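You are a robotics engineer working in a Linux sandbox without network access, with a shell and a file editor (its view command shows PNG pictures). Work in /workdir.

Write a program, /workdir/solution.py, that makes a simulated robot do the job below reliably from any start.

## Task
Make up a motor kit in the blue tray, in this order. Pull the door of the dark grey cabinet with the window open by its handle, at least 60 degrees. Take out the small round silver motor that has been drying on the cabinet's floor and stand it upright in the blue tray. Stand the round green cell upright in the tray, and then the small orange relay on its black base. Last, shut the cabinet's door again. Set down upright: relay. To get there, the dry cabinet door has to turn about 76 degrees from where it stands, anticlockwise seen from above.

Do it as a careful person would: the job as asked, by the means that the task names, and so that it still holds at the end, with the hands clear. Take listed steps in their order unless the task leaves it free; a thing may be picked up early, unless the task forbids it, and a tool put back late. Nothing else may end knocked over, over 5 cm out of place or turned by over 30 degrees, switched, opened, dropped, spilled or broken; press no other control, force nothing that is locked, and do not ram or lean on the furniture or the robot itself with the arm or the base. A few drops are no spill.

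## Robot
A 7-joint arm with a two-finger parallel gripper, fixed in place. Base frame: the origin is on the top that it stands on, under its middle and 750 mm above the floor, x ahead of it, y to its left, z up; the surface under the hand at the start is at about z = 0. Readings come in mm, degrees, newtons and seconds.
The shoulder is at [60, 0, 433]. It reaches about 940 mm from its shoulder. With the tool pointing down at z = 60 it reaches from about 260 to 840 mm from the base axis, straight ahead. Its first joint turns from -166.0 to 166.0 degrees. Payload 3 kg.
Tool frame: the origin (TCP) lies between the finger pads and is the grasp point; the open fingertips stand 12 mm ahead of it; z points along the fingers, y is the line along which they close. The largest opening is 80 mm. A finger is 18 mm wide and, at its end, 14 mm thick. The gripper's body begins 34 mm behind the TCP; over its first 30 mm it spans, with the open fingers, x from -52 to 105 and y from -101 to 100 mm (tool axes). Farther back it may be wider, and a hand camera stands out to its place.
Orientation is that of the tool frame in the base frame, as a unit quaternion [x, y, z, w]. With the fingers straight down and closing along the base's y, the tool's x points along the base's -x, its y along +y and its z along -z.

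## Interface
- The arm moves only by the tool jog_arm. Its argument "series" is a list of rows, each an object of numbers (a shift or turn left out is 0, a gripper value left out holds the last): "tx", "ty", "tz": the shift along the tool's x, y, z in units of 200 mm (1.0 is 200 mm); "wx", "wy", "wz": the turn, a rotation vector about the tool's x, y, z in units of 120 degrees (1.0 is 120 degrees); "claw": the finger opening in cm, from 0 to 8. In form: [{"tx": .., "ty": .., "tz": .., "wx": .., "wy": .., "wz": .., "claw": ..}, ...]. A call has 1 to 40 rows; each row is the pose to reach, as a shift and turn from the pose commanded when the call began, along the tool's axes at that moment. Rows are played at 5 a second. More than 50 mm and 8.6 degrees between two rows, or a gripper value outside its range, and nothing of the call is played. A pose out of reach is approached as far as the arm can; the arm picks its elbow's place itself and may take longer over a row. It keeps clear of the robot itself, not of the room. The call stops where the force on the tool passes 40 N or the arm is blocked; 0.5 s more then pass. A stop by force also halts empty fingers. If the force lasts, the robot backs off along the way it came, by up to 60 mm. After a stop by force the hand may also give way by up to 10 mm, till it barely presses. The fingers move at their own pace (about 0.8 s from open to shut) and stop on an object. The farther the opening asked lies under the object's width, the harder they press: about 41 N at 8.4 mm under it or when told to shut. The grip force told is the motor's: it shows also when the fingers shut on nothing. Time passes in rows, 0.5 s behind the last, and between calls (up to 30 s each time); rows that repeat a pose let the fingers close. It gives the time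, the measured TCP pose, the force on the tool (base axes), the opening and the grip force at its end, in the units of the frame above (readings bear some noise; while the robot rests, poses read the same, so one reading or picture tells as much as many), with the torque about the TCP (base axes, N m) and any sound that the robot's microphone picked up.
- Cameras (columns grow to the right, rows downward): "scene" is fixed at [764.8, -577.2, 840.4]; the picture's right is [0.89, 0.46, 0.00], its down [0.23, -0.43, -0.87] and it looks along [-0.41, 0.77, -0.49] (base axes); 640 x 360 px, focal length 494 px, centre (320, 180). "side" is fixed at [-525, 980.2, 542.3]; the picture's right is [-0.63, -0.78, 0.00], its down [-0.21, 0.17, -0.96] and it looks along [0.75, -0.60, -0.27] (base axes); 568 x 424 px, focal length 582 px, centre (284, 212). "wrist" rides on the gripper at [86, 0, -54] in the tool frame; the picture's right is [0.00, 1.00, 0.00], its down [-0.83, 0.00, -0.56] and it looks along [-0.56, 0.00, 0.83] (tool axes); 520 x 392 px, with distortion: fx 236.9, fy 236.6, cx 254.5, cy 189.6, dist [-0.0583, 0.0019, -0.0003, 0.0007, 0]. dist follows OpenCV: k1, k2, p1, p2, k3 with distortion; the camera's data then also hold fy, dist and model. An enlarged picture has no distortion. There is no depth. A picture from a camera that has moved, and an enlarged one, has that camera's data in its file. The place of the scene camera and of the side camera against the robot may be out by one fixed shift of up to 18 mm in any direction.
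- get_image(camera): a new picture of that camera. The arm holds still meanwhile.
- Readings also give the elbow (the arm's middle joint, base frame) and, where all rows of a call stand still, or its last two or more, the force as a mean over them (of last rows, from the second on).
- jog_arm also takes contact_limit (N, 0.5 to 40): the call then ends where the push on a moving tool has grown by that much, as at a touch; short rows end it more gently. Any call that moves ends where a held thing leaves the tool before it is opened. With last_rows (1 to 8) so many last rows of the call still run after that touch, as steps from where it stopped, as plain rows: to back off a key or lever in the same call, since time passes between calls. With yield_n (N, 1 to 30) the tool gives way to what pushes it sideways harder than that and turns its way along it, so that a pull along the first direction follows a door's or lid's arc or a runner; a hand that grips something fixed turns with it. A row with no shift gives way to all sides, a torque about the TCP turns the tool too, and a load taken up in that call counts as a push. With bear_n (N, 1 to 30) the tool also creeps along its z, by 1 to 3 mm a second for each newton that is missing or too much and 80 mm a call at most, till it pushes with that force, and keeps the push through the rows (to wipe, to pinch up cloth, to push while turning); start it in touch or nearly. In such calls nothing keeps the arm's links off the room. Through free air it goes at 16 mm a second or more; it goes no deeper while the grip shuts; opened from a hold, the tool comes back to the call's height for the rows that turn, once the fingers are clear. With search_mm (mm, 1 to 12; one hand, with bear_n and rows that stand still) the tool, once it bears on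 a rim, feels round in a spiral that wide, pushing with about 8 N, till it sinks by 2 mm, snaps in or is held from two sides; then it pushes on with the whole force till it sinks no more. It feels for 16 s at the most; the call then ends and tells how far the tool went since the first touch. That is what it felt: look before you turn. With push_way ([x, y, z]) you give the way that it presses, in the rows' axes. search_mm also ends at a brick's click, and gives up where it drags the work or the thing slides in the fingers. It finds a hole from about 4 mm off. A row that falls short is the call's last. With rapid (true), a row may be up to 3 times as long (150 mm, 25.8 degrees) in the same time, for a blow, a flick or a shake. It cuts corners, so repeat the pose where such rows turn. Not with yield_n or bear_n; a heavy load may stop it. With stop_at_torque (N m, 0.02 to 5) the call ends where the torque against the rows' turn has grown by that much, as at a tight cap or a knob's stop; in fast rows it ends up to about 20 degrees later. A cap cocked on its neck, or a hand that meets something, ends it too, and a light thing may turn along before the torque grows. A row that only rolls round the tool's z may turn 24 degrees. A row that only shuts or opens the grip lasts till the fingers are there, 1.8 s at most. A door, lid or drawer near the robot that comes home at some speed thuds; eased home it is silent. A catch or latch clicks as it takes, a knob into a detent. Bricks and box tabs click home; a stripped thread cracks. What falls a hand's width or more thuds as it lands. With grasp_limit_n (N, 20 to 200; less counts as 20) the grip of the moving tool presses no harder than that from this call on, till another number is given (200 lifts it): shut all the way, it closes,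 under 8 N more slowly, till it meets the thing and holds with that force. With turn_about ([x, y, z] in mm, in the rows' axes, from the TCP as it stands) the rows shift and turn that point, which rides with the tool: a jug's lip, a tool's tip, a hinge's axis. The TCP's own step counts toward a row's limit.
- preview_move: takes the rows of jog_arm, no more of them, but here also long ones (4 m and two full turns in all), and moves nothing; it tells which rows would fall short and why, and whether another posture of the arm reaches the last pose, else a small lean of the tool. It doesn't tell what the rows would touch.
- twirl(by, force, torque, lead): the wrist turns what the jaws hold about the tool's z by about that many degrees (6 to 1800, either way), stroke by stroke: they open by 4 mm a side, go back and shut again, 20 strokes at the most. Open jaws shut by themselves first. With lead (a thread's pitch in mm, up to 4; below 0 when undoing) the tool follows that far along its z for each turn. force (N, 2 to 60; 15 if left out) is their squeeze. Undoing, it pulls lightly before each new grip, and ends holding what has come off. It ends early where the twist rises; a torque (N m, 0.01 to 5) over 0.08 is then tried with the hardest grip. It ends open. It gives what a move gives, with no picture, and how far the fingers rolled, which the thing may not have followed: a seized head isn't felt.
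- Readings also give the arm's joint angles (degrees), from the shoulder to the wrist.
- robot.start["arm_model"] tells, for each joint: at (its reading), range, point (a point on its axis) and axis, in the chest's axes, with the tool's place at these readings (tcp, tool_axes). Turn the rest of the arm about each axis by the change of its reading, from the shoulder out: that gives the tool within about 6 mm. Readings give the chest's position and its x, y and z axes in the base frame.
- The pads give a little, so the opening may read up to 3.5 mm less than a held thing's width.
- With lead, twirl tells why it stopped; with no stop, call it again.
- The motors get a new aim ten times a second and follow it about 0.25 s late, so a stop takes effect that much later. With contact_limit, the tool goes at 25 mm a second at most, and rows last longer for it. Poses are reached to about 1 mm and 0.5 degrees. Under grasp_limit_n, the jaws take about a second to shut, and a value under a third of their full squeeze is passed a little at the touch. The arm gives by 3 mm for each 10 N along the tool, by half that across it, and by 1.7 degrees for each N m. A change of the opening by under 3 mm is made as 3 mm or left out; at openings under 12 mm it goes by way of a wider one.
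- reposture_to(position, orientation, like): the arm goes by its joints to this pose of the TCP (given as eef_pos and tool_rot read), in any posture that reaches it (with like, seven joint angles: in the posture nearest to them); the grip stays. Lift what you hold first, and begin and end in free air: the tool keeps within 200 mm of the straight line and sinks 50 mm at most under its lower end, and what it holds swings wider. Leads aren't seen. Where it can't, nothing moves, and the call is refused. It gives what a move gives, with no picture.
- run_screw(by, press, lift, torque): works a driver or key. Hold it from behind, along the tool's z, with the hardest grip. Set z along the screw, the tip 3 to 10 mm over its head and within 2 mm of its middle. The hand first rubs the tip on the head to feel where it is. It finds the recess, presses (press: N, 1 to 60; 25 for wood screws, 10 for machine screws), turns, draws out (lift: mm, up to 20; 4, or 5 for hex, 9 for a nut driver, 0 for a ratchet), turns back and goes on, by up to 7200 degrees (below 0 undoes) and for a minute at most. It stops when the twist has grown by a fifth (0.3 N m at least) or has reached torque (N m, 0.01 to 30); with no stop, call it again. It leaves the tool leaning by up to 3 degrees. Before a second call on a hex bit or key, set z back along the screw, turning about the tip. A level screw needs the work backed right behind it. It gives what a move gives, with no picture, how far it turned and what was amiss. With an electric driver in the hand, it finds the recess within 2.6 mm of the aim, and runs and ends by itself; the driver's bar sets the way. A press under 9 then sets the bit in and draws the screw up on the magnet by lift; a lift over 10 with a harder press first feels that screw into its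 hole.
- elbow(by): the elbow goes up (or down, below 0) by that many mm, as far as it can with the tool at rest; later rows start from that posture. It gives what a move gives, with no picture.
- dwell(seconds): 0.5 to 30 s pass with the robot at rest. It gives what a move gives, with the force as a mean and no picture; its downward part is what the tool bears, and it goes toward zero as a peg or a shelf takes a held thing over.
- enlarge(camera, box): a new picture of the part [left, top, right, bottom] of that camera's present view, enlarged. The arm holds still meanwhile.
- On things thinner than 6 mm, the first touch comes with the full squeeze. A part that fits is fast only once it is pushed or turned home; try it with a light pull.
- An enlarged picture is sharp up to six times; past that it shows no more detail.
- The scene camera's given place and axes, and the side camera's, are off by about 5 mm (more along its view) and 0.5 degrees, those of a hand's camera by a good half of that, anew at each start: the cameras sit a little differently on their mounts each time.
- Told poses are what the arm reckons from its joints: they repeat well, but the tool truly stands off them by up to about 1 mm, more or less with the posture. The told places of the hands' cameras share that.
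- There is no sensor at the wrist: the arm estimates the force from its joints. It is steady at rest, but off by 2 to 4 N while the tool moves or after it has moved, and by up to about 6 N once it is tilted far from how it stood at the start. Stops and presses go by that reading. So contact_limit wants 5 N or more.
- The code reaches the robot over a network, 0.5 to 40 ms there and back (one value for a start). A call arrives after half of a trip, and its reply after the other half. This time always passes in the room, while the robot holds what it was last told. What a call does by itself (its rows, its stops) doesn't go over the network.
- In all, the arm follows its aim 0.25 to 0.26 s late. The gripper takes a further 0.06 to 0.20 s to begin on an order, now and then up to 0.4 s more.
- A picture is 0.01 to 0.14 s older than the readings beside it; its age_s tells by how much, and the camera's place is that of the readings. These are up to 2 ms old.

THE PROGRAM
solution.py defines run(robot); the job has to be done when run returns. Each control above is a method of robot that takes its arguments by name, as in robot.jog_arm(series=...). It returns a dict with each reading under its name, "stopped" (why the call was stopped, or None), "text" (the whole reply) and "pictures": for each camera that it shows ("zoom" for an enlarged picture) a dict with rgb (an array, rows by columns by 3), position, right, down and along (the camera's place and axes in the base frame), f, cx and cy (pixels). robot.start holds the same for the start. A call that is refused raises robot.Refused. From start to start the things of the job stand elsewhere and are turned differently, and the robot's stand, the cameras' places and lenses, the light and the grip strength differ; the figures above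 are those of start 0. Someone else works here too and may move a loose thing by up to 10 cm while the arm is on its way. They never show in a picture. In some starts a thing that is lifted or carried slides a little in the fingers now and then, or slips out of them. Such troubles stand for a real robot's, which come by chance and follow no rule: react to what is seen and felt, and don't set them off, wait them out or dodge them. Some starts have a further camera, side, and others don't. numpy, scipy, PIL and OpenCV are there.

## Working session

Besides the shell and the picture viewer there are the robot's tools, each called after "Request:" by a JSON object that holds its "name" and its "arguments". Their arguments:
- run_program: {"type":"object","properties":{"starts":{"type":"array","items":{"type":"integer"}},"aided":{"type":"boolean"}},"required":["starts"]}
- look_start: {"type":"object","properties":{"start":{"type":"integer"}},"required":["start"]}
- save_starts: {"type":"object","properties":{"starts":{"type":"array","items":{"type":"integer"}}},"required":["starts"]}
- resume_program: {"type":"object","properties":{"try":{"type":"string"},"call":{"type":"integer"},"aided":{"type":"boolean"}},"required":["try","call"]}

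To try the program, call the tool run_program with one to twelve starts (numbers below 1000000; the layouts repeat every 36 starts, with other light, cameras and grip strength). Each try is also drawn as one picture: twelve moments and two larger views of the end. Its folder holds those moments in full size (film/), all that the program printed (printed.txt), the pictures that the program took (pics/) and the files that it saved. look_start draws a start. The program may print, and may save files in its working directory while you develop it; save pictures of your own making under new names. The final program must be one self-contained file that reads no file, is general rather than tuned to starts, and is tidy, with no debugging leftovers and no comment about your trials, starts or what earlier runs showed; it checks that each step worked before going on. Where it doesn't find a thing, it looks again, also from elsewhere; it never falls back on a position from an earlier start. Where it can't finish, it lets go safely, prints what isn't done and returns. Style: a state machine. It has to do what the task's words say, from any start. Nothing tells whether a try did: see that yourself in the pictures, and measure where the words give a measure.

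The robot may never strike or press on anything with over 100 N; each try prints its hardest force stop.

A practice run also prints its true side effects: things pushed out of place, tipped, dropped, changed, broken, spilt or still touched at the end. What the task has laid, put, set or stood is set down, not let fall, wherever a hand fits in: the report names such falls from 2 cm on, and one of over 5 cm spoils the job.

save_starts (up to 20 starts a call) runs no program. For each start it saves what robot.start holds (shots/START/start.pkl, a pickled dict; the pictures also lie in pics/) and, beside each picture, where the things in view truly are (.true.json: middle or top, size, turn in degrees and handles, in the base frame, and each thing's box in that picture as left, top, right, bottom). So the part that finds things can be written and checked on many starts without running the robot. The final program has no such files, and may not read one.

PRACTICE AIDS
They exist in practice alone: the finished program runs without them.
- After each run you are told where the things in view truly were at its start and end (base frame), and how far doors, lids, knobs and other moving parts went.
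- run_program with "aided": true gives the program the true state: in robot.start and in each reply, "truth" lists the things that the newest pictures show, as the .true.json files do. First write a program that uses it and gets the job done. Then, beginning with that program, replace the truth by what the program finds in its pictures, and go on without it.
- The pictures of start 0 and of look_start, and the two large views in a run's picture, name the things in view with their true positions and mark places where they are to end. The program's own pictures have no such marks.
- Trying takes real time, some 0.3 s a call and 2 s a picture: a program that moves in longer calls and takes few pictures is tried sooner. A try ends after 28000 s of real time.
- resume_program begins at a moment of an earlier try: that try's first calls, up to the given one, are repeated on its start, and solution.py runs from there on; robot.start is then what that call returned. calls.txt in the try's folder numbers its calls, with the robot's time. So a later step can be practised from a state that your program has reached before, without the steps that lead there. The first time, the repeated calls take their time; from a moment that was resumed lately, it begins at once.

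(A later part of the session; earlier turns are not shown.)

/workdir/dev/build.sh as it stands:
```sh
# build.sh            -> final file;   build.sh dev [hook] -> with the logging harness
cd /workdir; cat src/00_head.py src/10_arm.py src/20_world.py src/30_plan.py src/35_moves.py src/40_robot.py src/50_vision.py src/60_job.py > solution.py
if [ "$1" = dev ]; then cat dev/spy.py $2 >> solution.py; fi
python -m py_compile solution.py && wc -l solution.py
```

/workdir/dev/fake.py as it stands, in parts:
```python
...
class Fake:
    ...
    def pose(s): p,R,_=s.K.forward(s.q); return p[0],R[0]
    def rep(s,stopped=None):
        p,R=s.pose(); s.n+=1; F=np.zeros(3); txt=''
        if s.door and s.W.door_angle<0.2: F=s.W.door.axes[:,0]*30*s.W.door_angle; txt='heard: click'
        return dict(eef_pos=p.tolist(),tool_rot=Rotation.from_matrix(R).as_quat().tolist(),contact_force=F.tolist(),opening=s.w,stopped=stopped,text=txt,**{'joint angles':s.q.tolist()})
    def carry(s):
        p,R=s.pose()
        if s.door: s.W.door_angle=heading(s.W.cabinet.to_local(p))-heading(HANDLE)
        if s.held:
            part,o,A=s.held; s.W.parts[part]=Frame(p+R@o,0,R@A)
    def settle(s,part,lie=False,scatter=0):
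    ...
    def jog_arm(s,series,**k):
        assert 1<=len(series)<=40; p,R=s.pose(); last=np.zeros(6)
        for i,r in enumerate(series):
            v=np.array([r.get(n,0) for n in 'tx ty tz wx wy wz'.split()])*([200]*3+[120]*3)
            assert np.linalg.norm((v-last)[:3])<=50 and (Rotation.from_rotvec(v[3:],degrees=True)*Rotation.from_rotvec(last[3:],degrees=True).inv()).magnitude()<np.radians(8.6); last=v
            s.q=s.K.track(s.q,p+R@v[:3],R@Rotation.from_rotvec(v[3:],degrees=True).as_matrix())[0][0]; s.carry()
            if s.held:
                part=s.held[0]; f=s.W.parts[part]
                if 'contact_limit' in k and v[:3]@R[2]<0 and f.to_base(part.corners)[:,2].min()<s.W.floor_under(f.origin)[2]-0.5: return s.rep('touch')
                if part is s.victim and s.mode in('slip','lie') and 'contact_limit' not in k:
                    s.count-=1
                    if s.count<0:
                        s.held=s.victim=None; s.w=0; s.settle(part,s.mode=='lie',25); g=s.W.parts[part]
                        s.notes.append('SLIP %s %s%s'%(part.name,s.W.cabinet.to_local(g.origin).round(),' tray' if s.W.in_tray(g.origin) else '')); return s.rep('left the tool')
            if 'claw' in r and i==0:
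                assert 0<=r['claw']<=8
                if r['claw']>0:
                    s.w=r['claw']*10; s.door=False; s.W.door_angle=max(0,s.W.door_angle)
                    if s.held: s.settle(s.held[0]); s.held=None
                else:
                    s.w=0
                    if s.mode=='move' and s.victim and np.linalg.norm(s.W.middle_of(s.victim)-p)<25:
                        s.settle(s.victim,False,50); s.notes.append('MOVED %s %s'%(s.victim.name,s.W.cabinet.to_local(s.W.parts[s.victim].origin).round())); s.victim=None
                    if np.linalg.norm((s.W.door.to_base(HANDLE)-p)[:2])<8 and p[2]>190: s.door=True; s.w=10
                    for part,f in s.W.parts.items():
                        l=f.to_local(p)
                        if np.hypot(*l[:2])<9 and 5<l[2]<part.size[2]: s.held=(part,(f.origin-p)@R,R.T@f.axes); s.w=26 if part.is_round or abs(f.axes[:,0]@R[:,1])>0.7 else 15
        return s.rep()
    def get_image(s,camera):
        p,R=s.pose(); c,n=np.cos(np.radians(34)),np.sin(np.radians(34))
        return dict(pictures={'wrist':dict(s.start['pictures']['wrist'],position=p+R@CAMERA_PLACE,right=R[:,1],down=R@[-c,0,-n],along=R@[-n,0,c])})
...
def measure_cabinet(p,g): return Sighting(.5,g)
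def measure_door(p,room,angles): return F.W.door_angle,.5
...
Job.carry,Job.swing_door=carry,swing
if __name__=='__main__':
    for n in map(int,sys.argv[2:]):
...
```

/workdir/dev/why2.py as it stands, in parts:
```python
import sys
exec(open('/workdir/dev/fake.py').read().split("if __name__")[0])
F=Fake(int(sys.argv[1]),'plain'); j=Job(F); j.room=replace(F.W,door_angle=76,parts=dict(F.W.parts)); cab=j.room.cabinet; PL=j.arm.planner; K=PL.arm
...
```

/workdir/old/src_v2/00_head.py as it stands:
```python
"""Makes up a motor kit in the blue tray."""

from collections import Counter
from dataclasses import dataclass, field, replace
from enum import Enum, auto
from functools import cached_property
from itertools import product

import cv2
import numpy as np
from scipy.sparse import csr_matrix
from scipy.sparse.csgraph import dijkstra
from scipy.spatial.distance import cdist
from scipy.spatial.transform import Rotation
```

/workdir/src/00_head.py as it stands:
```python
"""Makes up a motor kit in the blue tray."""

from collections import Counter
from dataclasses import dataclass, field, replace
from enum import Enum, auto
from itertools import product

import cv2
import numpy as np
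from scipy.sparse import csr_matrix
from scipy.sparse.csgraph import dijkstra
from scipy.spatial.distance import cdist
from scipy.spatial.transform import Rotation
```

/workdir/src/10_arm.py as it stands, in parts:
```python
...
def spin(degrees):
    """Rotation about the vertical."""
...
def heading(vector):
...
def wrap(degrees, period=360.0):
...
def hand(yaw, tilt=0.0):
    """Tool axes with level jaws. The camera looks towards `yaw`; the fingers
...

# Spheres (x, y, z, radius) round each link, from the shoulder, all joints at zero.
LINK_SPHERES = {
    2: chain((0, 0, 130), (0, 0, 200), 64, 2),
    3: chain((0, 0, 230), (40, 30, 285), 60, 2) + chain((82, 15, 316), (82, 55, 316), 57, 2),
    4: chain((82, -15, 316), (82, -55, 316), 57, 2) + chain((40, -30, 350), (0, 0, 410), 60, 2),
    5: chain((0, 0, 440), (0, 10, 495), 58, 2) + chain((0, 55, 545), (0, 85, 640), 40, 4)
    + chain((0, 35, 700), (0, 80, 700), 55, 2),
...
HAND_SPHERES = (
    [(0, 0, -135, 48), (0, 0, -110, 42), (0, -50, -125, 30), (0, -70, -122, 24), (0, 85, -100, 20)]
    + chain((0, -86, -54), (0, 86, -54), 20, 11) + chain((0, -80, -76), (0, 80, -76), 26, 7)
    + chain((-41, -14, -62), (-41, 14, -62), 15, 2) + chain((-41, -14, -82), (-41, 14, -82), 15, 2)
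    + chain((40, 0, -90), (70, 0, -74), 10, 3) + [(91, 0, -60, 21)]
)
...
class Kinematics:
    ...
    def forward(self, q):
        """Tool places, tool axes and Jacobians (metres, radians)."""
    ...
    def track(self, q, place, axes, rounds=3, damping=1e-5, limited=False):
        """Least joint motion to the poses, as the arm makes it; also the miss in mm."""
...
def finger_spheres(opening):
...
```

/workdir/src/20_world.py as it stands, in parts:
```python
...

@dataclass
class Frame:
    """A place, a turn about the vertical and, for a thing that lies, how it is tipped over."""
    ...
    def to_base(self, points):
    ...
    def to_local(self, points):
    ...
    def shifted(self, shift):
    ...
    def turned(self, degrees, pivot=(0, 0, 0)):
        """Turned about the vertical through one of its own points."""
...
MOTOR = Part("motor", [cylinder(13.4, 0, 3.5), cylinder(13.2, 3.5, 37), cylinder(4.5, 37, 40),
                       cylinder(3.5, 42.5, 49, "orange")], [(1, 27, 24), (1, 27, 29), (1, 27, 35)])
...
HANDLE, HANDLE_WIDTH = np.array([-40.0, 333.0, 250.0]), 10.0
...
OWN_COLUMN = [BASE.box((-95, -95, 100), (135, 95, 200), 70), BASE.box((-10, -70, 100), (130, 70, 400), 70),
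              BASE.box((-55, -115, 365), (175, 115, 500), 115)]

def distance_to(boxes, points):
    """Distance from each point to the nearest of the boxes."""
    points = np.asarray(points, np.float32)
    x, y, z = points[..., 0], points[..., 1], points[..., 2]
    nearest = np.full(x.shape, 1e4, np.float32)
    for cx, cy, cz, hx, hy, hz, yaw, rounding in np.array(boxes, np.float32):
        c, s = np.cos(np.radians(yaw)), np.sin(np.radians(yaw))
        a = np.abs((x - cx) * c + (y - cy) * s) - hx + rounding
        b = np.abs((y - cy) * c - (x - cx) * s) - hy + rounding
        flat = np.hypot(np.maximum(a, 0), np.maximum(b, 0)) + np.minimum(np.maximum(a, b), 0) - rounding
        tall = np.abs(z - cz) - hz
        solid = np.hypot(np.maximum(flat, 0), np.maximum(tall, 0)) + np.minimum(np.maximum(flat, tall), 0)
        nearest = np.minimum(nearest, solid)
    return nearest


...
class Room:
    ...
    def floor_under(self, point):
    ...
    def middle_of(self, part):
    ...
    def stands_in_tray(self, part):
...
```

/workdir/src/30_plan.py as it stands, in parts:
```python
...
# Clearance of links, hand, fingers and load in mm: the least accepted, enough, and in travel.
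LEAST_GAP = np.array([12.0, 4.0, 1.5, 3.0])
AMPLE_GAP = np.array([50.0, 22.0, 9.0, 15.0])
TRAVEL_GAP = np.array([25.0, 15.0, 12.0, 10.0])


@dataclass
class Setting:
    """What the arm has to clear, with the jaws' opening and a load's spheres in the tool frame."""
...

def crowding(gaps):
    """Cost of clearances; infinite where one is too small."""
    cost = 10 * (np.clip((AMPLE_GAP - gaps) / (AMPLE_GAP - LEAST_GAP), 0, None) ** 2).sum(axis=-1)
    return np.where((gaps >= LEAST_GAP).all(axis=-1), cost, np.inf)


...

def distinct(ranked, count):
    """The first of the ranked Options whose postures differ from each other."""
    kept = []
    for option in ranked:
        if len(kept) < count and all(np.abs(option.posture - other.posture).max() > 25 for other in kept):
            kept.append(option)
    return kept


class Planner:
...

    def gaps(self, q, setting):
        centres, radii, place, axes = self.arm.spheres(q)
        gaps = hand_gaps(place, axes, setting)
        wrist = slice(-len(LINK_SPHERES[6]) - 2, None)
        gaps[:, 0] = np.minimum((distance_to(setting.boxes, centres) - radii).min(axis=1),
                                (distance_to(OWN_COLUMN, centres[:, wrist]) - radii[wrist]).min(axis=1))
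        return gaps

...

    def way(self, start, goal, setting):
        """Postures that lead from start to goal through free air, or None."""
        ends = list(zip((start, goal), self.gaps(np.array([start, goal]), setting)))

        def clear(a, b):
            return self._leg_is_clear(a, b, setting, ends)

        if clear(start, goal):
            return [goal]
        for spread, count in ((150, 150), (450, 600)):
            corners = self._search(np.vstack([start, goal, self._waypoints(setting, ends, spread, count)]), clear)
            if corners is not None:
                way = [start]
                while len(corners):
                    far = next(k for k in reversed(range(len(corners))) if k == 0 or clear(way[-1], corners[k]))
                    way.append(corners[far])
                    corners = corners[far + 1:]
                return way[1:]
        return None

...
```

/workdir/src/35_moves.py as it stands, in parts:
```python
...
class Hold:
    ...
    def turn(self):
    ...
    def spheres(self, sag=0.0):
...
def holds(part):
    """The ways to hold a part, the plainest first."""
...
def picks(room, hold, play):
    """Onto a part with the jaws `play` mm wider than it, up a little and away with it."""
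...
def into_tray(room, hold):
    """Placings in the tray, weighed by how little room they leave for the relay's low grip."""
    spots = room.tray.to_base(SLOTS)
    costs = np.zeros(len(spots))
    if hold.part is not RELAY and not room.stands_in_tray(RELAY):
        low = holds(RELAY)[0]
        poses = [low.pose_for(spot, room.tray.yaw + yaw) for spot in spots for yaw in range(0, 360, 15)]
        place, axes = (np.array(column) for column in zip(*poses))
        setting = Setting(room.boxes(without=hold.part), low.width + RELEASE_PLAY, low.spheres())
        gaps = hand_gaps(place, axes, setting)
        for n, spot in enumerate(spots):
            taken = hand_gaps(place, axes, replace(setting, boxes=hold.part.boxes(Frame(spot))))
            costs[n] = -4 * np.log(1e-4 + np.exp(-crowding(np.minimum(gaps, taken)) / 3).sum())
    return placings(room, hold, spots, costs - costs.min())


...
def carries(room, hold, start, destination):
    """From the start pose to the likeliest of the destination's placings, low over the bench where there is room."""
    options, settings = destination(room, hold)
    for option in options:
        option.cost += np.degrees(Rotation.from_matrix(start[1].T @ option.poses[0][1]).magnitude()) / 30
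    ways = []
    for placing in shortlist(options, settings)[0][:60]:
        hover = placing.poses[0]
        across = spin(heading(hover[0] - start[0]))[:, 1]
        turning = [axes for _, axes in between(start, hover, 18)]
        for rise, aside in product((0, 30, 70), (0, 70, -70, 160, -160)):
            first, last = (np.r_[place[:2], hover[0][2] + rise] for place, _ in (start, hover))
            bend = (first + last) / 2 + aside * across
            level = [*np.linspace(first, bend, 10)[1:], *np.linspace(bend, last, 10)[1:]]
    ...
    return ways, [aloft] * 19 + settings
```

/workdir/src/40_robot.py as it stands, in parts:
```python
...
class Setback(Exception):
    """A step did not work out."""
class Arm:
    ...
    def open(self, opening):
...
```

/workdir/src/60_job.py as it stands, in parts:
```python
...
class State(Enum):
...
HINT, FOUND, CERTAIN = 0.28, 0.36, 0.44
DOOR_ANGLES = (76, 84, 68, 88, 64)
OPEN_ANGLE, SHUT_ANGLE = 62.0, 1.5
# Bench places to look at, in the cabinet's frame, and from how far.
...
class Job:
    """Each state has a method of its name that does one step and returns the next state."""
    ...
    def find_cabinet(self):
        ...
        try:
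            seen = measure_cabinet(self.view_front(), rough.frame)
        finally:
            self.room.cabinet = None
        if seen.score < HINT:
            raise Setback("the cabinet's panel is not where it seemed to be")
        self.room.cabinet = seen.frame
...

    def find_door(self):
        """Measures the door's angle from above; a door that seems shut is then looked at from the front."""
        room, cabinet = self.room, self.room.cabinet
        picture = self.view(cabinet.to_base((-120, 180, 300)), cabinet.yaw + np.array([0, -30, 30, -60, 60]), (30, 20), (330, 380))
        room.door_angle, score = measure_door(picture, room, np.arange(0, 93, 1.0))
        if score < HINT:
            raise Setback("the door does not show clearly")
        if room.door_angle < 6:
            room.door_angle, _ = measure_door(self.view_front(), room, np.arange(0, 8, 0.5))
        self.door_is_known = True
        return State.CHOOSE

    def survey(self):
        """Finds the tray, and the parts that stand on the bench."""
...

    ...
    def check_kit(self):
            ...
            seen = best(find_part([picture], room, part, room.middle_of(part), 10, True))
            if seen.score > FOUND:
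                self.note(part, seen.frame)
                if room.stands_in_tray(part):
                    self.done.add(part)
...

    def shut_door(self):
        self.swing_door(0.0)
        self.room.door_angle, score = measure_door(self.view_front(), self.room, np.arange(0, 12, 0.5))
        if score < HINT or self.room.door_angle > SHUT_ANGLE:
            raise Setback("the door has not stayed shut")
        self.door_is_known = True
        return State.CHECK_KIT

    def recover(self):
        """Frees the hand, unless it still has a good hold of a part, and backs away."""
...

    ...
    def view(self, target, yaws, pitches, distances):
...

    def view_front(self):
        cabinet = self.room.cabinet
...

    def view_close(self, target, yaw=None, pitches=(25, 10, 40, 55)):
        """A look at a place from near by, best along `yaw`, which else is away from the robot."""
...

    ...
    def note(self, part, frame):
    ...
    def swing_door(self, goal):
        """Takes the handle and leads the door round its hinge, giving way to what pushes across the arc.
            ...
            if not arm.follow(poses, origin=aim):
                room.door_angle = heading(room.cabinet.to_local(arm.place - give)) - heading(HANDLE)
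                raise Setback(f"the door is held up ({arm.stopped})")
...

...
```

```bash
cd /workdir; cp -r src old/src_v3; python - <<'E'
p='/workdir/src/20_world.py'; s=open(p).read()
old=s[s.index('def distance_to('):s.index('@dataclass\nclass Room')]
new='''def distance_to(boxes, points, far=130):
    """Distance from each point to the nearest of the boxes, up to `far`."""
    boxes, points = np.array(boxes, np.float32), np.asarray(points, np.float32)
    x, y, z = (np.ascontiguousarray(points[..., k]) for k in range(3))
    cos, sin = np.cos(np.radians(boxes[:, 6])), np.sin(np.radians(boxes[:, 6]))
    spans = boxes[:, 3:6] * np.abs([cos, cos, np.ones_like(cos)]).T + boxes[:, [4, 3, 5]] * np.abs([sin, sin, 0 * sin]).T + far
    near = ((boxes[:, :3] + spans > [x.min(), y.min(), z.min()]) & (boxes[:, :3] - spans < [x.max(), y.max(), z.max()])).all(axis=1)
    nearest = np.full(x.shape, far, np.float32)
    for (cx, cy, cz, hx, hy, hz, _, rounding), c, s in zip(boxes[near], cos[near], sin[near]):
        a = np.abs((x - cx) * c + (y - cy) * s) - hx + rounding
        b = np.abs((y - cy) * c - (x - cx) * s) - hy + rounding
        flat = signed_length(a, b) - rounding
        nearest = np.minimum(nearest, signed_length(flat, np.abs(z - cz) - hz))
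    return nearest


def signed_length(a, b):
    """Distance from a corner's inside, given the distances beyond its two sides; negative within."""
    return np.sqrt(np.maximum(a, 0) ** 2 + np.maximum(b, 0) ** 2) + np.minimum(np.maximum(a, b), 0)


'''
s=s.replace(old,new); open(p,'w').write(s)

p='/workdir/src/30_plan.py'; s=open(p).read()
old=s[s.index('def crowding('):s.index('def distinct(')]
new='''def crowding(gaps, of=HAND):
    """Cost of clearances: 10 for each that is just acceptable."""
    return 10 * (np.clip((AMPLE_GAP[of] - gaps) / (AMPLE_GAP[of] - LEAST_GAP[of]), 0, None) ** 2).sum(axis=-1)


def hand_costs(gaps):
    return np.where((gaps >= LEAST_GAP[HAND]).all(axis=-1), crowding(gaps), np.inf)


def hand_gaps(place, axes, setting):
    """Clearances of hand, fingers and load at tool poses."""
    gaps = np.full((*place.shape[:-1], 3), 1e3)
    for column, balls in enumerate((np.array(HAND_SPHERES, float), finger_spheres(setting.opening), setting.load)):
        if balls is not None:
            centres = place[..., None, :] + balls[:, :3] @ axes.swapaxes(-1, -2)
            gaps[..., column] = (distance_to(setting.boxes + OWN_COLUMN, centres) - balls[:, 3]).min(axis=-1)
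    return gaps


def stacked(options):
    """The places and the axes of all the Options' poses, as two arrays."""
    return (np.array([[pose[k] for pose in option.poses] for option in options]) for k in (0, 1))


def shortlist(options, settings):
    """The Options that leave room for the hand, cheapest first, with that room counted into their cost."""
    if not options:
        return []
    places, axes = stacked(options)
    gaps, fits = np.full((len(options), 3), 1e3), np.ones(len(options), bool)
    for _, steps in groupby(range(len(settings)), lambda k: id(settings[k])):
        steps = list(steps)
        gaps[fits] = np.minimum(gaps[fits], hand_gaps(places[fits][:, steps], axes[fits][:, steps], settings[steps[0]]).min(axis=1))
        fits = hand_costs(gaps) < np.inf
        if not fits.any():
            break
    kept = [replace(option, cost=option.cost + cost) for option, cost in zip(options, hand_costs(gaps)) if cost < np.inf]
    return sorted(kept, key=lambda option: option.cost)


'''
s=s.replace(old,new)
s=s.replace('''LEAST_GAP = np.array([12.0, 4.0, 1.5, 3.0])''','''LEAST_GAP = np.array([7.0, 4.0, 1.5, 3.0])''')
s=s.replace('''TRAVEL_GAP = np.array([25.0, 15.0, 12.0, 10.0])
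''','''TRAVEL_GAP = np.array([25.0, 15.0, 12.0, 10.0])
LINKS, HAND = slice(0, 1), slice(1, 4)
''')
old=s[s.index('    def gaps(self'):s.index('    def way(self')]
new='''    def link_gaps(self, centres, radii, setting):
        wrist = slice(-len(LINK_SPHERES[6]) - 2, None)
        return np.minimum((distance_to(setting.boxes, centres) - radii).min(axis=1),
                          (distance_to(OWN_COLUMN, centres[:, wrist]) - radii[wrist]).min(axis=1))

    def gaps(self, q, setting):
        centres, radii, place, axes = self.arm.spheres(q)
        return np.column_stack([self.link_gaps(centres, radii, setting), hand_gaps(place, axes, setting)])

    def rank(self, options, settings, current, onward=False):
        """The Options that can be followed, with postures, best first. Each step has its Setting.
        They begin in any posture, or `onward` from the current one."""
        options, ranked, size = shortlist(options, settings), [], 300 if onward else 36
        for first in range(0, len(options), size):
            batch = options[first:first + size]
            if ranked and ranked[0].cost < batch[0].cost + 3:
                break
            ranked += self._followable(batch, settings, current, onward)
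            ranked.sort(key=lambda option: option.cost)
        return ranked

    def _followable(self, options, settings, current, onward):
        """Tries scattered postures for the Options, then more round the most promising ones."""
        places, axes = stacked(options)
        owner = np.arange(len(options) if onward else 500) % len(options)
        start = np.tile(current, (len(owner), 1)) if onward else self._guesses(places[owner, 0], axes[owner, 0])
        found = []
        for spread in (0,) if onward else (25, 10, 0):
            if not onward:
                start, miss = self.arm.track(start, places[owner, 0], axes[owner, 0], rounds=18, damping=1e-3, limited=True)
                start, owner = start[miss < 0.5], owner[miss < 0.5]
                if not len(start):
                    break
            costs, excess, end = self._route_costs(start, places[owner], axes[owner], settings)
            costs += [options[n].cost for n in owner] + 0.025 * np.linalg.norm((start - current) * self.WEIGHTS, axis=1)
            found += [replace(options[owner[n]], cost=costs[n], posture=start[n], last_posture=end[n])
                      for n in np.flatnonzero(excess <= 0)]
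            kept = np.argsort(costs + excess.clip(0))[:24].repeat(4)
            start, owner = start[kept] + self.random.normal(0, spread, (len(kept), 7)), owner[kept]
        return found

    def _guesses(self, place, axes):
        """Postures to solve for the poses from: most with the elbow up, the rest anywhere."""
        reach = place - self.arm.shoulder
        azimuth = np.degrees(np.arctan2(reach[:, 1], reach[:, 0]))
        roll = azimuth - np.degrees(np.arctan2(-axes[:, 0, 1], axes[:, 1, 1]))
        swing, lean, twist = self.random.normal([0, 10, 0], [45, 25, 70], (len(place), 3)).T
        q = np.column_stack(np.broadcast_arrays(azimuth + swing, lean, -swing, 140, twist, 30, roll - twist))
        middle = (self.arm.low + self.arm.high) / 2
        q = np.clip(middle + wrap(q - middle), self.arm.low + 5, self.arm.high - 5)
        return np.where(self.random.random((len(q), 1)) < 0.4, self.random.uniform(self.arm.low, self.arm.high, q.shape), q)

    def _route_costs(self, q, places, axes, settings):
        """Follows the poses as the arm would. Gives the cost of the links' clearance, joint stops and
        joint speed, how far these overstep what is allowed, and the last posture."""
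        gap, margin = np.full(len(q), 1e3), np.full(len(q), 1e3)
        jump, miss, lean = np.zeros(len(q)), np.zeros(len(q)), np.zeros(len(q))
        for k, setting in enumerate(settings):
            moved, error = self.arm.track(q, places[:, k], axes[:, k])
            jump, miss, q = np.maximum(jump, np.abs(moved - q).max(axis=1)), np.maximum(miss, error), moved
            gap = np.minimum(gap, self.link_gaps(*self.arm.spheres(q)[:2], setting))
            margin = np.minimum(margin, self.arm.margin(q))
            lean = np.maximum(lean, np.abs(np.sin(np.radians(q[:, 1])) * np.sin(np.radians(q[:, 2]))))
        cost = (crowding(gap[:, None], LINKS) + 8 * np.clip(1 - margin / 20, 0, None) ** 2
                + 0.05 * np.clip(jump - 6, 0, None) ** 2 + 5 * lean ** 2)
        return cost, np.max([LEAST_GAP[0] - gap, -margin, miss - 1, jump - 22], axis=0), q

'''
s=s.replace(old,new); open(p,'w').write(s)
p='/workdir/src/00_head.py'; s=open(p).read()
s=s.replace("from itertools import product","from itertools import groupby, product"); open(p,'w').write(s)
p='/workdir/src/35_moves.py'; s=open(p).read()
s=s.replace("np.exp(-crowding(np.minimum(gaps, taken)) / 3)","np.exp(-hand_costs(np.minimum(gaps, taken)) / 3)")
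s=s.replace('''    for placing in shortlist(options, settings)[0][:60]:
        hover = placing.poses[0]
''','''    for placing in shortlist(options, settings)[:60]:
        hover = placing.poses[0]
''')
open(p,'w').write(s)
E
grep -n "placing.cost" src/35_moves.py; export OMP_NUM_THREADS=1; (timeout 550 python dev/reach.py 0 27 > /tmp/r1.txt &  timeout 550 python dev/reach.py 4 12 > /tmp/r2.txt; wait); cat /tmp/r1.txt /tmp/r2.txt
```

```text
173:            ways.append(Option(poses, placing.cost + rise / 10 + abs(aside) / 70, placing.choice))
layout 0 [-670.  223.    0.]
30 24/-40 15 4s     24/-40 16 6s     24/20 20 7s      24/30 21 9s      24/30 29 11s     -- 2s           
70 24/-50 25 6s     24/-40 23 6s     24/-40 30 7s     24/-40 31 4s     24/-50 44 3s     -- 1s           
105                  24/-50 30 3s     24/-40 42 3s     29/-60 55 3s     29/-60 62 2s                     
140                  29/-60 42 3s     24/-60 64 2s                                                       
layout 27 [-620.  223.    0.]
30 24/-40 14 4s     24/20 14 3s      24/20 15 3s      24/30 16 4s      24/30 22 7s      -- 2s           
70 24/-50 25 5s     24/-50 23 6s     24/30 29 7s      24/-40 33 3s     24/-50 49 4s     -- 1s           
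105                  24/-50 30 3s     24/-50 47 3s     35/-67 59 3s     -- 2s                            
140                  29/-60 46 3s     -- 2s                                                              
layout 4 [-670.  223.    0.]
30 24/-40 13 3s     24/-40 14 3s     29/30 16 4s      29/30 16 4s      24/30 23 8s      -- 2s           
70 24/-50 25 5s     24/-50 23 6s     24/30 27 6s      24/-40 28 2s     29/-60 45 4s     -- 1s           
105                  24/-50 30 3s     24/-50 44 4s     29/-60 52 3s     -- 2s                            
140                  29/-60 45 3s     -- 2s                                                              
layout 12 [-770.  223.    0.]
30 24/-40 14 4s     24/-40 14 3s     24/30 14 4s      24/30 15 4s      29/30 23 8s      -- 2s           
70 24/-50 22 5s     24/-40 22 5s     24/-40 22 5s     24/-40 27 4s     24/-50 33 2s     -- 1s           
105                  24/-40 35 3s     24/-40 35 3s     29/-60 52 3s     29/-60 60 3s                     
140                  -- 2s            -- 2s                                                              
```

```bash
cd /workdir; cat > dev/why.py <<'E'
import sys
exec(open('/workdir/dev/fake.py').read().split("if __name__")[0])
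for n,u,v in ((12,140,175),(12,140,225),(27,140,225),(27,105,300),(4,140,225)):
    F=Fake(n,'plain'); j=Job(F); j.room=replace(F.W,door_angle=76,parts=dict(F.W.parts)); cab=j.room.cabinet; PL=j.arm.planner; K=PL.arm
    j.room.parts[MOTOR]=Frame(cab.to_base((u,v,100))); print(n,u,v,end=': ')
    for hold in holds(MOTOR):
        opts,sets=picks(j.room,hold,16); sl=shortlist(opts,sets)
        if not sl: continue
        r=[len(j.arm.rank(opts,sets)) for _ in range(5)]
        print((hold.height,hold.lean),len(sl),r,len(j.arm.rank(*into_tray(j.room,hold))),end=' | ')
    print()
E
OMP_NUM_THREADS=1 python dev/why.py
```

```text
12 140 175: (24, -50) 6 [0, 0, 0, 0, 0] 405 | (24, -60) 6 [0, 0, 0, 0, 0] 372 | (29, -50) 6 [0, 0, 0, 0, 0] 375 | (29, -60) 6 [0, 0, 0, 0, 0] 335 | (35, -67) 5 [0, 0, 0, 0, 0] 298 | 
12 140 225: (24, -50) 6 [0, 0, 0, 0, 0] 405 | (24, -60) 7 [0, 0, 0, 0, 0] 372 | (29, -50) 5 [0, 0, 0, 0, 0] 375 | (29, -60) 7 [0, 0, 0, 0, 0] 335 | (35, -67) 6 [0, 0, 0, 0, 0] 298 | 
27 140 225: (24, -50) 6 [0, 0, 0, 0, 0] 261 | (24, -60) 7 [0, 0, 0, 0, 0] 225 | (29, -50) 5 [0, 0, 0, 0, 0] 289 | (29, -60) 7 [0, 0, 0, 0, 0] 301 | (35, -67) 7 [0, 0, 0, 0, 0] 352 | 
27 105 300: (24, -50) 1 [0, 0, 0, 0, 0] 261 | (24, -60) 6 [0, 0, 0, 0, 0] 225 | (29, -50) 1 [0, 0, 0, 0, 0] 289 | (29, -60) 6 [0, 0, 0, 0, 0] 301 | (35, -67) 6 [0, 0, 0, 0, 0] 352 | 
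4 140 225: (24, -50) 6 [0, 0, 0, 0, 0] 369 | (24, -60) 7 [0, 0, 0, 0, 0] 0 | (29, -50) 5 [0, 0, 0, 0, 0] 381 | (29, -60) 7 [0, 0, 0, 0, 0] 365 | (35, -67) 7 [0, 0, 0, 0, 0] 362 | 
```

```bash
cd /workdir; python - <<'E'
p='/workdir/src/30_plan.py'; s=open(p).read()
old=s[s.index('    def _guesses('):s.index('    def _route_costs(')]
new='''    def _guesses(self, place, axes):
        """Rough postures for the poses, with the elbow swung about the line from shoulder to wrist."""
        count = len(place)
        reach = place - WRIST_LENGTH * axes[:, :, 2] - self.arm.shoulder
        length = np.linalg.norm(reach, axis=1)
        bend = np.arccos(np.clip(length / ARM_LENGTH, 0, 1))
        raised = np.column_stack([np.arctan2(reach[:, 1], reach[:, 0]), np.arccos(reach[:, 2] / length) - bend - 0.25])
        swivel = reach / length[:, None] * self.random.normal(0, 0.9, (count, 1))
        upper, elbow = Rotation.from_rotvec(swivel) * Rotation.from_euler("ZY", raised), 2 * bend + 0.45
        lower = (upper * Rotation.from_rotvec(elbow[:, None] * [0, 1, 0])).inv() * Rotation.from_matrix(axes)
        shoulder, wrist = (turn.as_euler("ZYZ", degrees=True) for turn in (upper, lower))
        for joints, mirrored in ((shoulder, (np.abs(shoulder[:, 2]) > 90) ^ (self.random.random(count) < 0.15)),
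                                 (wrist, (wrist[:, 1] < 50) & (self.random.random(count) < 0.5))):
            joints[mirrored] = joints[mirrored] * [1, -1, 1] + [180, 0, 180]
        middle = (self.arm.low + self.arm.high) / 2
        return middle + wrap(np.column_stack([shoulder, np.degrees(elbow), wrist]) - middle)

'''
s=s.replace(old,new).replace("rounds=18, damping=1e-3","rounds=10, damping=1e-3").replace("np.argsort(costs + excess.clip(0))","np.argsort(costs + 2 * excess.clip(0))")
open(p,'w').write(s)
p='/workdir/src/10_arm.py'; s=open(p).read()
s=s.replace("# Spheres (x, y, z, radius) round each link","# From the shoulder to the wrist with the arm stretched, and from the wrist to the TCP.\nARM_LENGTH, WRIST_LENGTH = 720.0, 210.0\n# Spheres (x, y, z, radius) round each link")
open(p,'w').write(s)
p='/workdir/src/35_moves.py'; s=open(p).read()
s=s.replace("placing.cost + rise / 10","placing.cost + rise / 5"); open(p,'w').write(s)
E
cat > /tmp/g.py <<'E'
exec(open('/workdir/dev/fake.py').read().split("if __name__")[0])
F=Fake(0,'plain'); j=Job(F); PL=j.arm.planner; K=PL.arm
print(K.points.round(), K.tcp)
for p,A in (([400,300,50],hand(20,0)),([600,500,130],hand(225,-60)),([300,100,350],hand(20,30))):
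    P=np.tile(p,(500,1)).astype(float); A=np.tile(A,(500,1,1)); g=PL._guesses(P,A); pp,aa,_=K.forward(g)
    print(np.median(np.linalg.norm(pp-P,axis=1)),np.abs(aa-A).max(),[(K.track(g,P,A,rounds=r,damping=1e-3,limited=True)[1]<.5).mean() for r in (4,6,10,18)])
E
export OMP_NUM_THREADS=1; python /tmp/g.py; python dev/why.py
```

```text
[[  60.   -0.  433.]
 [  60.   -0.  433.]
 [  60.   -0.  749.]
 [ 142.   -0.  749.]
 [  60.   -0. 1133.]
 [  60.   -0. 1133.]
 [ -28.   -0. 1240.]] [ -27.9   -0.2 1340.2]
108.69619824457496 0.00022857893871369717 [np.float64(0.646), np.float64(0.648), np.float64(0.682), np.float64(0.728)]
122.71596325143233 0.00024923246230657004 [np.float64(0.0), np.float64(0.0), np.float64(0.0), np.float64(0.0)]
129.6444235143016 0.00021928342340263307 [np.float64(0.02), np.float64(0.02), np.float64(0.03), np.float64(0.034)]
12 140 175: (24, -50) 6 [0, 0, 0, 0, 0] 429 | (24, -60) 6 [0, 0, 0, 0, 0] 405 | (29, -50) 6 [0, 0, 0, 0, 0] 408 | (29, -60) 6 [0, 0, 0, 0, 0] 405 | (35, -67) 5 [0, 0, 0, 0, 0] 344 | 
12 140 225: (24, -50) 6 [0, 0, 0, 0, 0] 429 | (24, -60) 7 [0, 0, 0, 0, 0] 405 | (29, -50) 5 [0, 0, 0, 0, 0] 408 | (29, -60) 7 [0, 0, 0, 0, 0] 405 | (35, -67) 6 [0, 0, 0, 0, 0] 344 | 
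27 140 225: (24, -50) 6 [0, 0, 0, 0, 0] 287 | (24, -60) 7 [0, 0, 0, 0, 0] 312 | (29, -50) 5 [0, 0, 0, 0, 0] 306 | (29, -60) 7 [0, 0, 0, 0, 0] 375 | (35, -67) 7 [0, 0, 0, 0, 0] 404 | 
27 105 300: (24, -50) 1 [0, 0, 0, 0, 0] 287 | (24, -60) 6 [0, 0, 0, 0, 0] 312 | (29, -50) 1 [0, 0, 0, 0, 0] 306 | (29, -60) 6 [0, 0, 0, 0, 0] 375 | (35, -67) 6 [0, 0, 0, 0, 0] 404 | 
4 140 225: (24, -50) 6 [0, 0, 0, 0, 0] 375 | (24, -60) 7 [0, 0, 0, 0, 0] 0 | (29, -50) 5 [0, 0, 0, 0, 0] 359 | (29, -60) 7 [0, 0, 0, 0, 0] 365 | (35, -67) 7 [0, 0, 0, 0, 0] 403 | 
```

```bash
cd /workdir; cat > /tmp/g.py <<'E'
exec(open('/workdir/dev/fake.py').read().split("if __name__")[0])
F=Fake(0,'plain'); j=Job(F); PL=j.arm.planner; K=PL.arm
for p,A in (([600,500,130],hand(225,-60)),([560,530,130],hand(245,-60))):
    P=np.tile(p,(500,1)).astype(float); A=np.tile(A,(500,1,1)); g=PL._guesses(P,A); pp,aa,_=K.forward(g)
    q,m=K.track(g,P,A,rounds=18,damping=1e-3,limited=True)
    for i in range(10): print(g[i].round(),q[i].round(),m[i].round(1))
    g=np.random.uniform(K.low,K.high,(500,7)); q,m=K.track(g,P,A,rounds=30,damping=1e-3,limited=True); print((m<.5).mean()); print(q[m<.5][:6].round())
E
export OMP_NUM_THREADS=1; python /tmp/g.py
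```

```text
[ 36.  60.   7.  96. 178.  36.  -6.] [ 51.  52.  -8.  90. 162.  23.  13.] 36.9
[  48.   61.   -7.   96.   -6.  -37. -170.] [  45.   63.   -5.  100.   -6.  -31. -173.] 65.5
[  15.   68.   34.   96.    6.  -37. -219.] [  24.   66.   24.  100.    3.  -31. -206.] 63.3
[ 37.  60.   6.  96. 177.  36.  -5.] [ 51.  53.  -9.  90. 162.  23.  14.] 36.2
[  65.   65.  -29.   96.  -11.  -39. -145.] [  58.   66.  -23.  100.  -10.  -31. -153.] 73.6
[  26.   63.   20.   96.    2.  -36. -201.] [  28.   65.   19.  100.    1.  -31. -200.] 62.8
[  -3.   87.   60.   96. -167.   41.  -78.] [ -12.   84.   61.   93. -162.   28.  -83.] 11.8
[   6.   75.   47.   96. -170.   38.  -57.] [  -5.   74.   52.   92. -162.   26.  -67.] 19.2
[ 71.  69. -37.  96. 167.  40.  44.] [ 79.  63. -40.  93. 162.  28.  49.] 13.4
[ 86.  85. -59.  96. 165.  46.  74.] [ 96.  80. -58.  95. 162.  33.  76.] 8.3
0.0
[]
[ 49.  61. -10.  95. 145.  42.  24.] [ 53.  51.  -9.  95. 144.  32.  30.] 0.0
[ 18.  66.  29.  95. 152.  28. -15.] [ 16.  59.  34.  88. 147.  15.  -8.] 0.0
[-171.  -72. -138.   95.  162.   24.  -37.] [-162.  -59. -147.   89.  147.   15.   -6.] 13.7
[ 13.  69.  36.  95. 157.  26. -26.] [ 10.  64.  41.  87. 151.  11. -19.] 0.0
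[ -89. -103.  105.   95.  167.   68.   87.] [-76. -90. 113. 102. 162.  57.  81.] 4.1
[ 60.  64. -25.  95. 147.  48.  36.] [ 67.  54. -24.  97. 146.  37.  40.] 0.0
[  12.   69.   37.   95.  -22.  -25. -208.] [  13.   70.   33.  101.  -24.  -31. -207.] 11.1
[  19.   65.   28.   95.  -28.  -28. -194.] [  16.   69.   28.  100.  -27.  -31. -200.] 16.8
[ 13.  69.  35.  95. 157.  26. -26.] [ 10.  64.  41.  87. 151.  11. -19.] 0.0
[  27.   62.   17.   95.  -32.  -32. -181.] [  20.   67.   22.   99.  -31.  -31. -191.] 25.8
0.23
[[  29.   54.   19.   91.  143.   21.    9.]
 [  94.   73.  -54.  101.  155.   51.   65.]
 [-111.  -54.  154.   97.  146.   38.   41.]
 [ -92.  -66.  133.  100.  152.   48.   58.]
 [ -84.  -76.  123.  101.  157.   53.   68.]
 [  -9.   89.   61.   84. -162.    7.  -99.]]
```

```bash
cd /workdir; python - <<'E'
p='/workdir/src/30_plan.py'; s=open(p).read()
s=s.replace('''        for k, setting in enumerate(settings):
            moved, error = self.arm.track(q, places[:, k], axes[:, k])
            jump, miss, q = np.maximum(jump, np.abs(moved - q).max(axis=1)), np.maximum(miss, error), moved
''','''        strides = np.maximum(1, np.linalg.norm(np.diff(places, axis=1, prepend=places[:, :1]), axis=2) / 25)
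        for k, setting in enumerate(settings):
            moved, error = self.arm.track(q, places[:, k], axes[:, k])
            jump, miss, q = np.maximum(jump, np.abs(moved - q).max(axis=1) / strides[:, k]), np.maximum(miss, error), moved
''').replace("rounds=10, damping=1e-3","rounds=8, damping=1e-3").replace("self.random.normal(0, 0.9, (count, 1))","self.random.normal(0, 1.0, (count, 1))")
open(p,'w').write(s)
E
export OMP_NUM_THREADS=1; python dev/why.py;  (timeout 550 python dev/reach.py 0 27 > /tmp/r1.txt &  timeout 550 python dev/reach.py 4 12 > /tmp/r2.txt; wait); cat /tmp/r1.txt /tmp/r2.txt
```

```text
12 140 175: (24, -50) 6 [5, 5, 11, 6, 12] 415 | (24, -60) 6 [135, 127, 146, 119, 120] 387 | (29, -50) 6 [0, 0, 0, 0, 0] 392 | (29, -60) 6 [148, 139, 141, 120, 101] 390 | (35, -67) 5 [183, 166, 168, 170, 170] 335 | 
12 140 225: (24, -50) 6 [0, 0, 0, 0, 0] 415 | (24, -60) 7 [155, 155, 152, 156, 137] 387 | (29, -50) 5 [0, 0, 0, 0, 0] 392 | (29, -60) 7 [144, 140, 131, 125, 131] 390 | (35, -67) 6 [174, 158, 149, 158, 145] 335 | 
27 140 225: (24, -50) 6 [0, 0, 0, 0, 0] 283 | (24, -60) 7 [0, 0, 0, 0, 0] 300 | (29, -50) 5 [0, 0, 0, 0, 0] 296 | (29, -60) 7 [0, 0, 0, 0, 0] 366 | (35, -67) 7 [0, 0, 0, 0, 0] 392 | 
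27 105 300: (24, -50) 1 [0, 0, 0, 0, 0] 283 | (24, -60) 6 [0, 0, 0, 0, 0] 300 | (29, -50) 1 [0, 0, 0, 0, 0] 296 | (29, -60) 6 [0, 0, 0, 0, 0] 366 | (35, -67) 6 [0, 0, 0, 0, 0] 392 | 
4 140 225: (24, -50) 6 [0, 0, 0, 0, 0] 351 | (24, -60) 7 [2, 0, 2, 0, 0] 0 | (29, -50) 5 [0, 0, 0, 0, 0] 345 | (29, -60) 7 [0, 0, 0, 0, 0] 350 | (35, -67) 7 [0, 0, 0, 0, 0] 393 | 
layout 0 [-670.  223.    0.]
30 24/-40 15 4s     24/-40 16 5s     24/20 20 7s      24/30 21 8s      24/30 29 11s     -- 2s           
70 24/-50 25 5s     24/-40 22 5s     24/-40 30 6s     24/-40 34 4s     24/-50 44 3s     -- 1s           
105                  24/-50 29 3s     24/-40 41 3s     29/-60 54 3s     29/-60 59 2s                     
140                  29/-60 38 3s     29/-60 59 2s                                                       
layout 27 [-620.  223.    0.]
30 24/-40 14 3s     24/20 14 3s      24/20 15 3s      24/30 16 4s      24/30 22 6s      -- 2s           
70 24/-50 25 5s     24/-50 23 5s     24/30 28 6s      24/-40 33 2s     29/-60 47 3s     -- 1s           
105                  24/-50 30 2s     24/-50 47 3s     29/-60 54 3s     -- 2s                            
140                  29/-60 44 3s     -- 2s                                                              
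layout 4 [-670.  223.    0.]
30 24/-40 13 3s     24/-40 14 3s     24/20 16 3s      29/30 16 3s      24/30 23 7s      -- 2s           
70 24/-50 25 5s     24/-50 23 5s     24/30 27 6s      24/-40 28 2s     29/-60 45 3s     -- 1s           
105                  24/-50 29 3s     24/-50 43 3s     29/-60 51 3s     -- 2s                            
140                  29/-60 42 2s     24/-60 100B 2s                                                     
layout 12 [-770.  223.    0.]
30 24/-40 14 3s     24/-40 14 3s     24/30 14 3s      24/30 15 3s      24/30 22 7s      -- 1s           
70 24/-50 22 4s     24/-40 21 4s     24/-40 21 4s     24/-40 27 3s     24/-50 32 2s     -- 1s           
105                  24/-40 30 3s     24/-40 31 2s     29/-60 47 2s     29/-60 53 2s                     
140                  29/-60 36 3s     29/-60 46 3s                                                       
```

```bash
cd /workdir; python - <<'E'
p='/workdir/src/60_job.py'; s=open(p).read()
old=s[s.index('    def find_door(self):'):s.index('    def survey(self):')]
new='''    def find_door(self):
        """Measures the door's angle from above."""
        room, cabinet = self.room, self.room.cabinet
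        picture = self.view(cabinet.to_base((-120, 180, 300)), cabinet.yaw + np.array([0, -30, 30, -60, 60]), (30, 20), (330, 380))
        angle, score = measure_door(picture, room, np.arange(0, 93, 0.75))
        room.door_angle = angle if angle > SHUT_ANGLE else 0.0
        if score < HINT:
            raise Setback("the door does not show clearly")
        self.door_is_known = True
        return State.CHOOSE

'''
s=s.replace(old,new)
old=s[s.index('    def shut_door(self):'):s.index('    def recover(self):')]
new='''    def shut_door(self):
        self.swing_door(0.0)
        self.find_door()
        if self.room.door_angle:
            raise Setback("the door has not stayed shut")
        return State.CHECK_KIT

'''
s=s.replace(old,new)
s=s.replace("OPEN_ANGLE, SHUT_ANGLE = 62.0, 1.5","OPEN_ANGLE, SHUT_ANGLE = 62.0, 2.0")
s=s.replace("room.door_angle = heading(room.cabinet.to_local(arm.place - give)) - heading(HANDLE)","room.door_angle = wrap(heading(room.cabinet.to_local(arm.place - give)) - heading(HANDLE))")
s=s.replace('''            if seen.score > FOUND:
                self.note(part, seen.frame)
                if room.stands_in_tray(part):''','''            if seen.score > HINT:
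                self.note(part, seen.frame)
                if room.stands_in_tray(part):''')
old=s[s.index('    def view_front(self):'):s.index('    def view_close(self')]
s=s.replace(old,'')
s=s.replace('''            seen = measure_cabinet(self.view_front(), rough.frame)
''','''            yaws = rough.frame.yaw + np.array([0, 15, -15, 30, -30])
            front = self.view(rough.frame.to_base((0, 185, 80)), yaws, (55, 45, 35), (350, 400, 300))
''').replace('''            self.room.cabinet = None
        if seen.score < HINT:''','''            self.room.cabinet = None
        seen = measure_cabinet(front, rough.frame)
        if seen.score < HINT:''')
open(p,'w').write(s)
p='/workdir/dev/fake.py'; s=open(p).read()
s=s.replace("s.W.door_angle=heading(s.W.cabinet.to_local(p))-heading(HANDLE)","s.W.door_angle=wrap(heading(s.W.cabinet.to_local(p))-heading(HANDLE))")
old=s[s.index("                    if s.mode=='move'"):s.index("                    if np.linalg.norm((s.W.door")]
s=s.replace(old,'')
s=s.replace('''        p,R=s.pose(); c,n=np.cos''','''        p,R=s.pose()
        if s.mode=='move' and s.victim and np.linalg.norm(s.W.middle_of(s.victim)-p)<85:
            part,f=s.victim,s.W.parts[s.victim]; s.victim=None
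            for _ in range(300):
                g=f.shifted(spin(s.rng.uniform(0,360))[:,0]*s.rng.uniform(60,100)).turned(s.rng.normal(0,20)); l=s.W.cabinet.to_local(g.origin)
                if s.W.floor_under(g.origin)[2]==f.origin[2] and distance_to(s.W.boxes(without=part),g.origin[None]+[0,0,35])[0]>28 and l[1]<345 and (part is not MOTOR or l[0]>25): break
            s.W.parts[part]=g; s.notes.append('MOVED %s %s'%(part.name,l.round()))
        c,n=np.cos''')
open(p,'w').write(s)
E
cat > dev/fuzz.sh <<'E'
# fuzz.sh mode from to
export OMP_NUM_THREADS=1; cd /workdir
python dev/fake.py $1 $(seq $2 2 $3) > /tmp/f_$1_a.txt 2>&1 & python dev/fake.py $1 $(seq $(($2+1)) 2 $3) > /tmp/f_$1_b.txt 2>&1; wait
cat /tmp/f_$1_a.txt /tmp/f_$1_b.txt | sort -n
E
sh dev/fuzz.sh move 0 23
```

```text
0 ok 28s 129 hops 0 | door76 | m(1,24,30) 26 z42 | c(1,31,20) 14 z42 | MOVED relay [-246.   78.    0.] | door88 | r(0,19.5,10) 12 z42 | door0 {'pick: the relay is no longer where it was': 1}
1 ok 22s 109 hops 0 | door76 | m(1,24,30) 21 z42 | MOVED cell [-325.  333.    0.] | c(1,31,0) 12 z42 | r(1,19.5,0) 14 z42 | door0 {'pick: the cell is no longer where it was': 1}
2 ok 19s 111 hops 0 | door76 | m(1,29,30) 17 z42 | c(1,31,0) 10 z42 | MOVED relay [-141.  170.    0.] | r(1,19.5,0) 10 z42 | door0 {'pick: the relay is no longer where it was': 1}
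3 ok 24s 114 hops 7 | door76 | m(1,29,30) 20 z42 | c(1,31,10) 23 z42 | MOVED relay [-197.  336.    0.] | r(1,19.5,-10) 9 z-1 | door0 {'pick: the relay is no longer where it was': 1}
4 ok 23s 113 hops 0 | door76 | m(1,29,30) 18 z42 | c(1,31,0) 10 z42 | MOVED relay [-373.  292.    0.] | r(1,19.5,0) 11 z42 | door0 {'pick: the relay is no longer where it was': 1}
5 ok 24s 106 hops 0 | door84 | m(1,24,30) 19 z42 | c(1,31,10) 16 z42 | MOVED relay [-335.  340.    0.] | r(1,19.5,0) 8 z42 | door0 {'pick: the relay is no longer where it was': 1}
6 ok 20s 110 hops 0 | door76 | m(1,24,30) 21 z42 | MOVED cell [-308.  341.    0.] | c(1,31,0) 10 z42 | r(1,19.5,0) 12 z42 | door0 {'pick: the cell is no longer where it was': 1}
7 ok 24s 100 hops 0 | door76 | m(1,24,30) 23 z42 | c(1,42,0) 17 z42 | MOVED relay [-314.  154.    0.] | r(1,19.5,10) 17 z72 | door0 {'pick: the relay is no longer where it was': 1}
8 ok 19s 108 hops 0 | door76 | m(1,29,30) 18 z72 | c(1,31,0) 14 z42 | MOVED relay [-108.  308.    0.] | r(1,19.5,0) 11 z42 | door0 {'pick: the relay is no longer where it was': 1}
9 ok 26s 111 hops 0 | door76 | m(1,29,30) 13 z42 | MOVED cell [-477.  139.    0.] | c(1,31,0) 14 z42 | r(1,19.5,0) 11 z42 | door0 {'pick: the cell is no longer where it was': 1}
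10 ok 23s 112 hops 0 | door76 | m(1,24,30) 20 z42 | c(1,31,20) 13 z42 | MOVED relay [-325.  164.    0.] | r(0,19.5,10) 11 z42 | door0 {'pick: the relay is no longer where it was': 1}
11 ok 17s 125 hops 14 | door76 | MOVED motor [ 98. 301. 100.] | m(1,29,-60) 11 z-1 | c(1,31,0) 10 z42 | r(1,19.5,0) 13 z72 | door0 {'pick: the motor is no longer where it was': 1}
12 ok 18s 102 hops 0 | door76 | m(1,24,30) 16 z42 | MOVED cell [-178.  149.    0.] | c(1,31,0) 13 z42 | r(1,19.5,0) 13 z42 | door0 {'pick: the cell is no longer where it was': 1}
13 ok 19s 112 hops 7 | door76 | m(1,24,30) 17 z42 | c(1,31,0) 9 z-1 | MOVED relay [-375.  313.    0.] | r(1,19.5,0) 9 z42 | door0 {'pick: the relay is no longer where it was': 1}
14 ok 19s 106 hops 0 | door76 | MOVED motor [ 39. 160. 100.] | m(1,29,30) 11 z42 | c(1,31,0) 20 z42 | r(1,19.5,0) 13 z72 | door0 {'pick: the motor is no longer where it was': 1}
15 ok 31s 152 hops 20 | door76 | m(1,24,30) 21 z72 | c(1,42,-10) 28 z42 | MOVED relay [-383.  108.    0.] | r(1,19.5,-20) 7 z-1 | door0 {'pick: the relay is no longer where it was': 1}
16 ok 28s 142 hops 10 | door76 | m(1,24,30) 15 z42 | MOVED cell [-344. -114.    0.] | door64 | c(1,31,30) 10 z-1 | r(1,19.5,0) 12 z42 | door0 {'pick: the cell is no longer where it was': 1}
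17 ok 21s 128 hops 14 | door76 | m(1,29,30) 13 z42 | c(1,31,10) 9 z-1 | MOVED relay [-456.  201.    0.] | r(1,19.5,0) 14 z72 | door0 {'pick: the relay is no longer where it was': 1}
18 ok 21s 107 hops 0 | door76 | m(1,24,30) 20 z72 | c(1,31,10) 11 z42 | MOVED relay [-330.  147.    0.] | r(0,19.5,20) 31 z72 | door0 {'pick: the relay is no longer where it was': 1}
19 ok 22s 110 hops 0 | door76 | m(1,24,30) 17 z42 | MOVED cell [-434.  266.    0.] | c(1,31,0) 12 z42 | r(1,19.5,0) 11 z42 | door0 {'pick: the cell is no longer where it was': 1}
20 ok 27s 129 hops 0 | door76 | m(1,24,30) 17 z42 | c(1,31,0) 13 z42 | MOVED relay [-230.   70.    0.] | door88 | r(1,19.5,20) 12 z72 | door0 {'pick: the relay is no longer where it was': 1}
21 ok 30s 137 hops 14 | door76 | MOVED motor [115. 287. 100.] | m(1,29,-60) 20 z-1 | c(1,31,10) 16 z42 | r(1,19.5,0) 19 z42 | door0 {'pick: the motor is no longer where it was': 1, 'pick: there is no free way for the arm': 1}
22 ok 25s 134 hops 0 | door76 | m(1,24,30) 16 z42 | c(1,31,0) 28 z42 | MOVED relay [-360.  102.    0.] | door84 | r(1,19.5,20) 20 z72 | door0 {'pick: the relay is no longer where it was': 1}
23 ok 33s 151 hops 32 | door68 | MOVED motor [114. 272. 100.] | m(1,24,-50) 12 z-1 | c(1,31,-10) 11 z-1 | r(1,19.5,0) 10 z72 | door0 {'pick: the motor is no longer where it was': 1}
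```

```bash
cd /workdir; sh dev/build.sh dev; (sh dev/fuzz.sh slip 0 35 > /tmp/slip.txt; sh dev/fuzz.sh lie 0 35 > /tmp/lie.txt) > /dev/null 2>&1 &
```

```text
1635 solution.py
```

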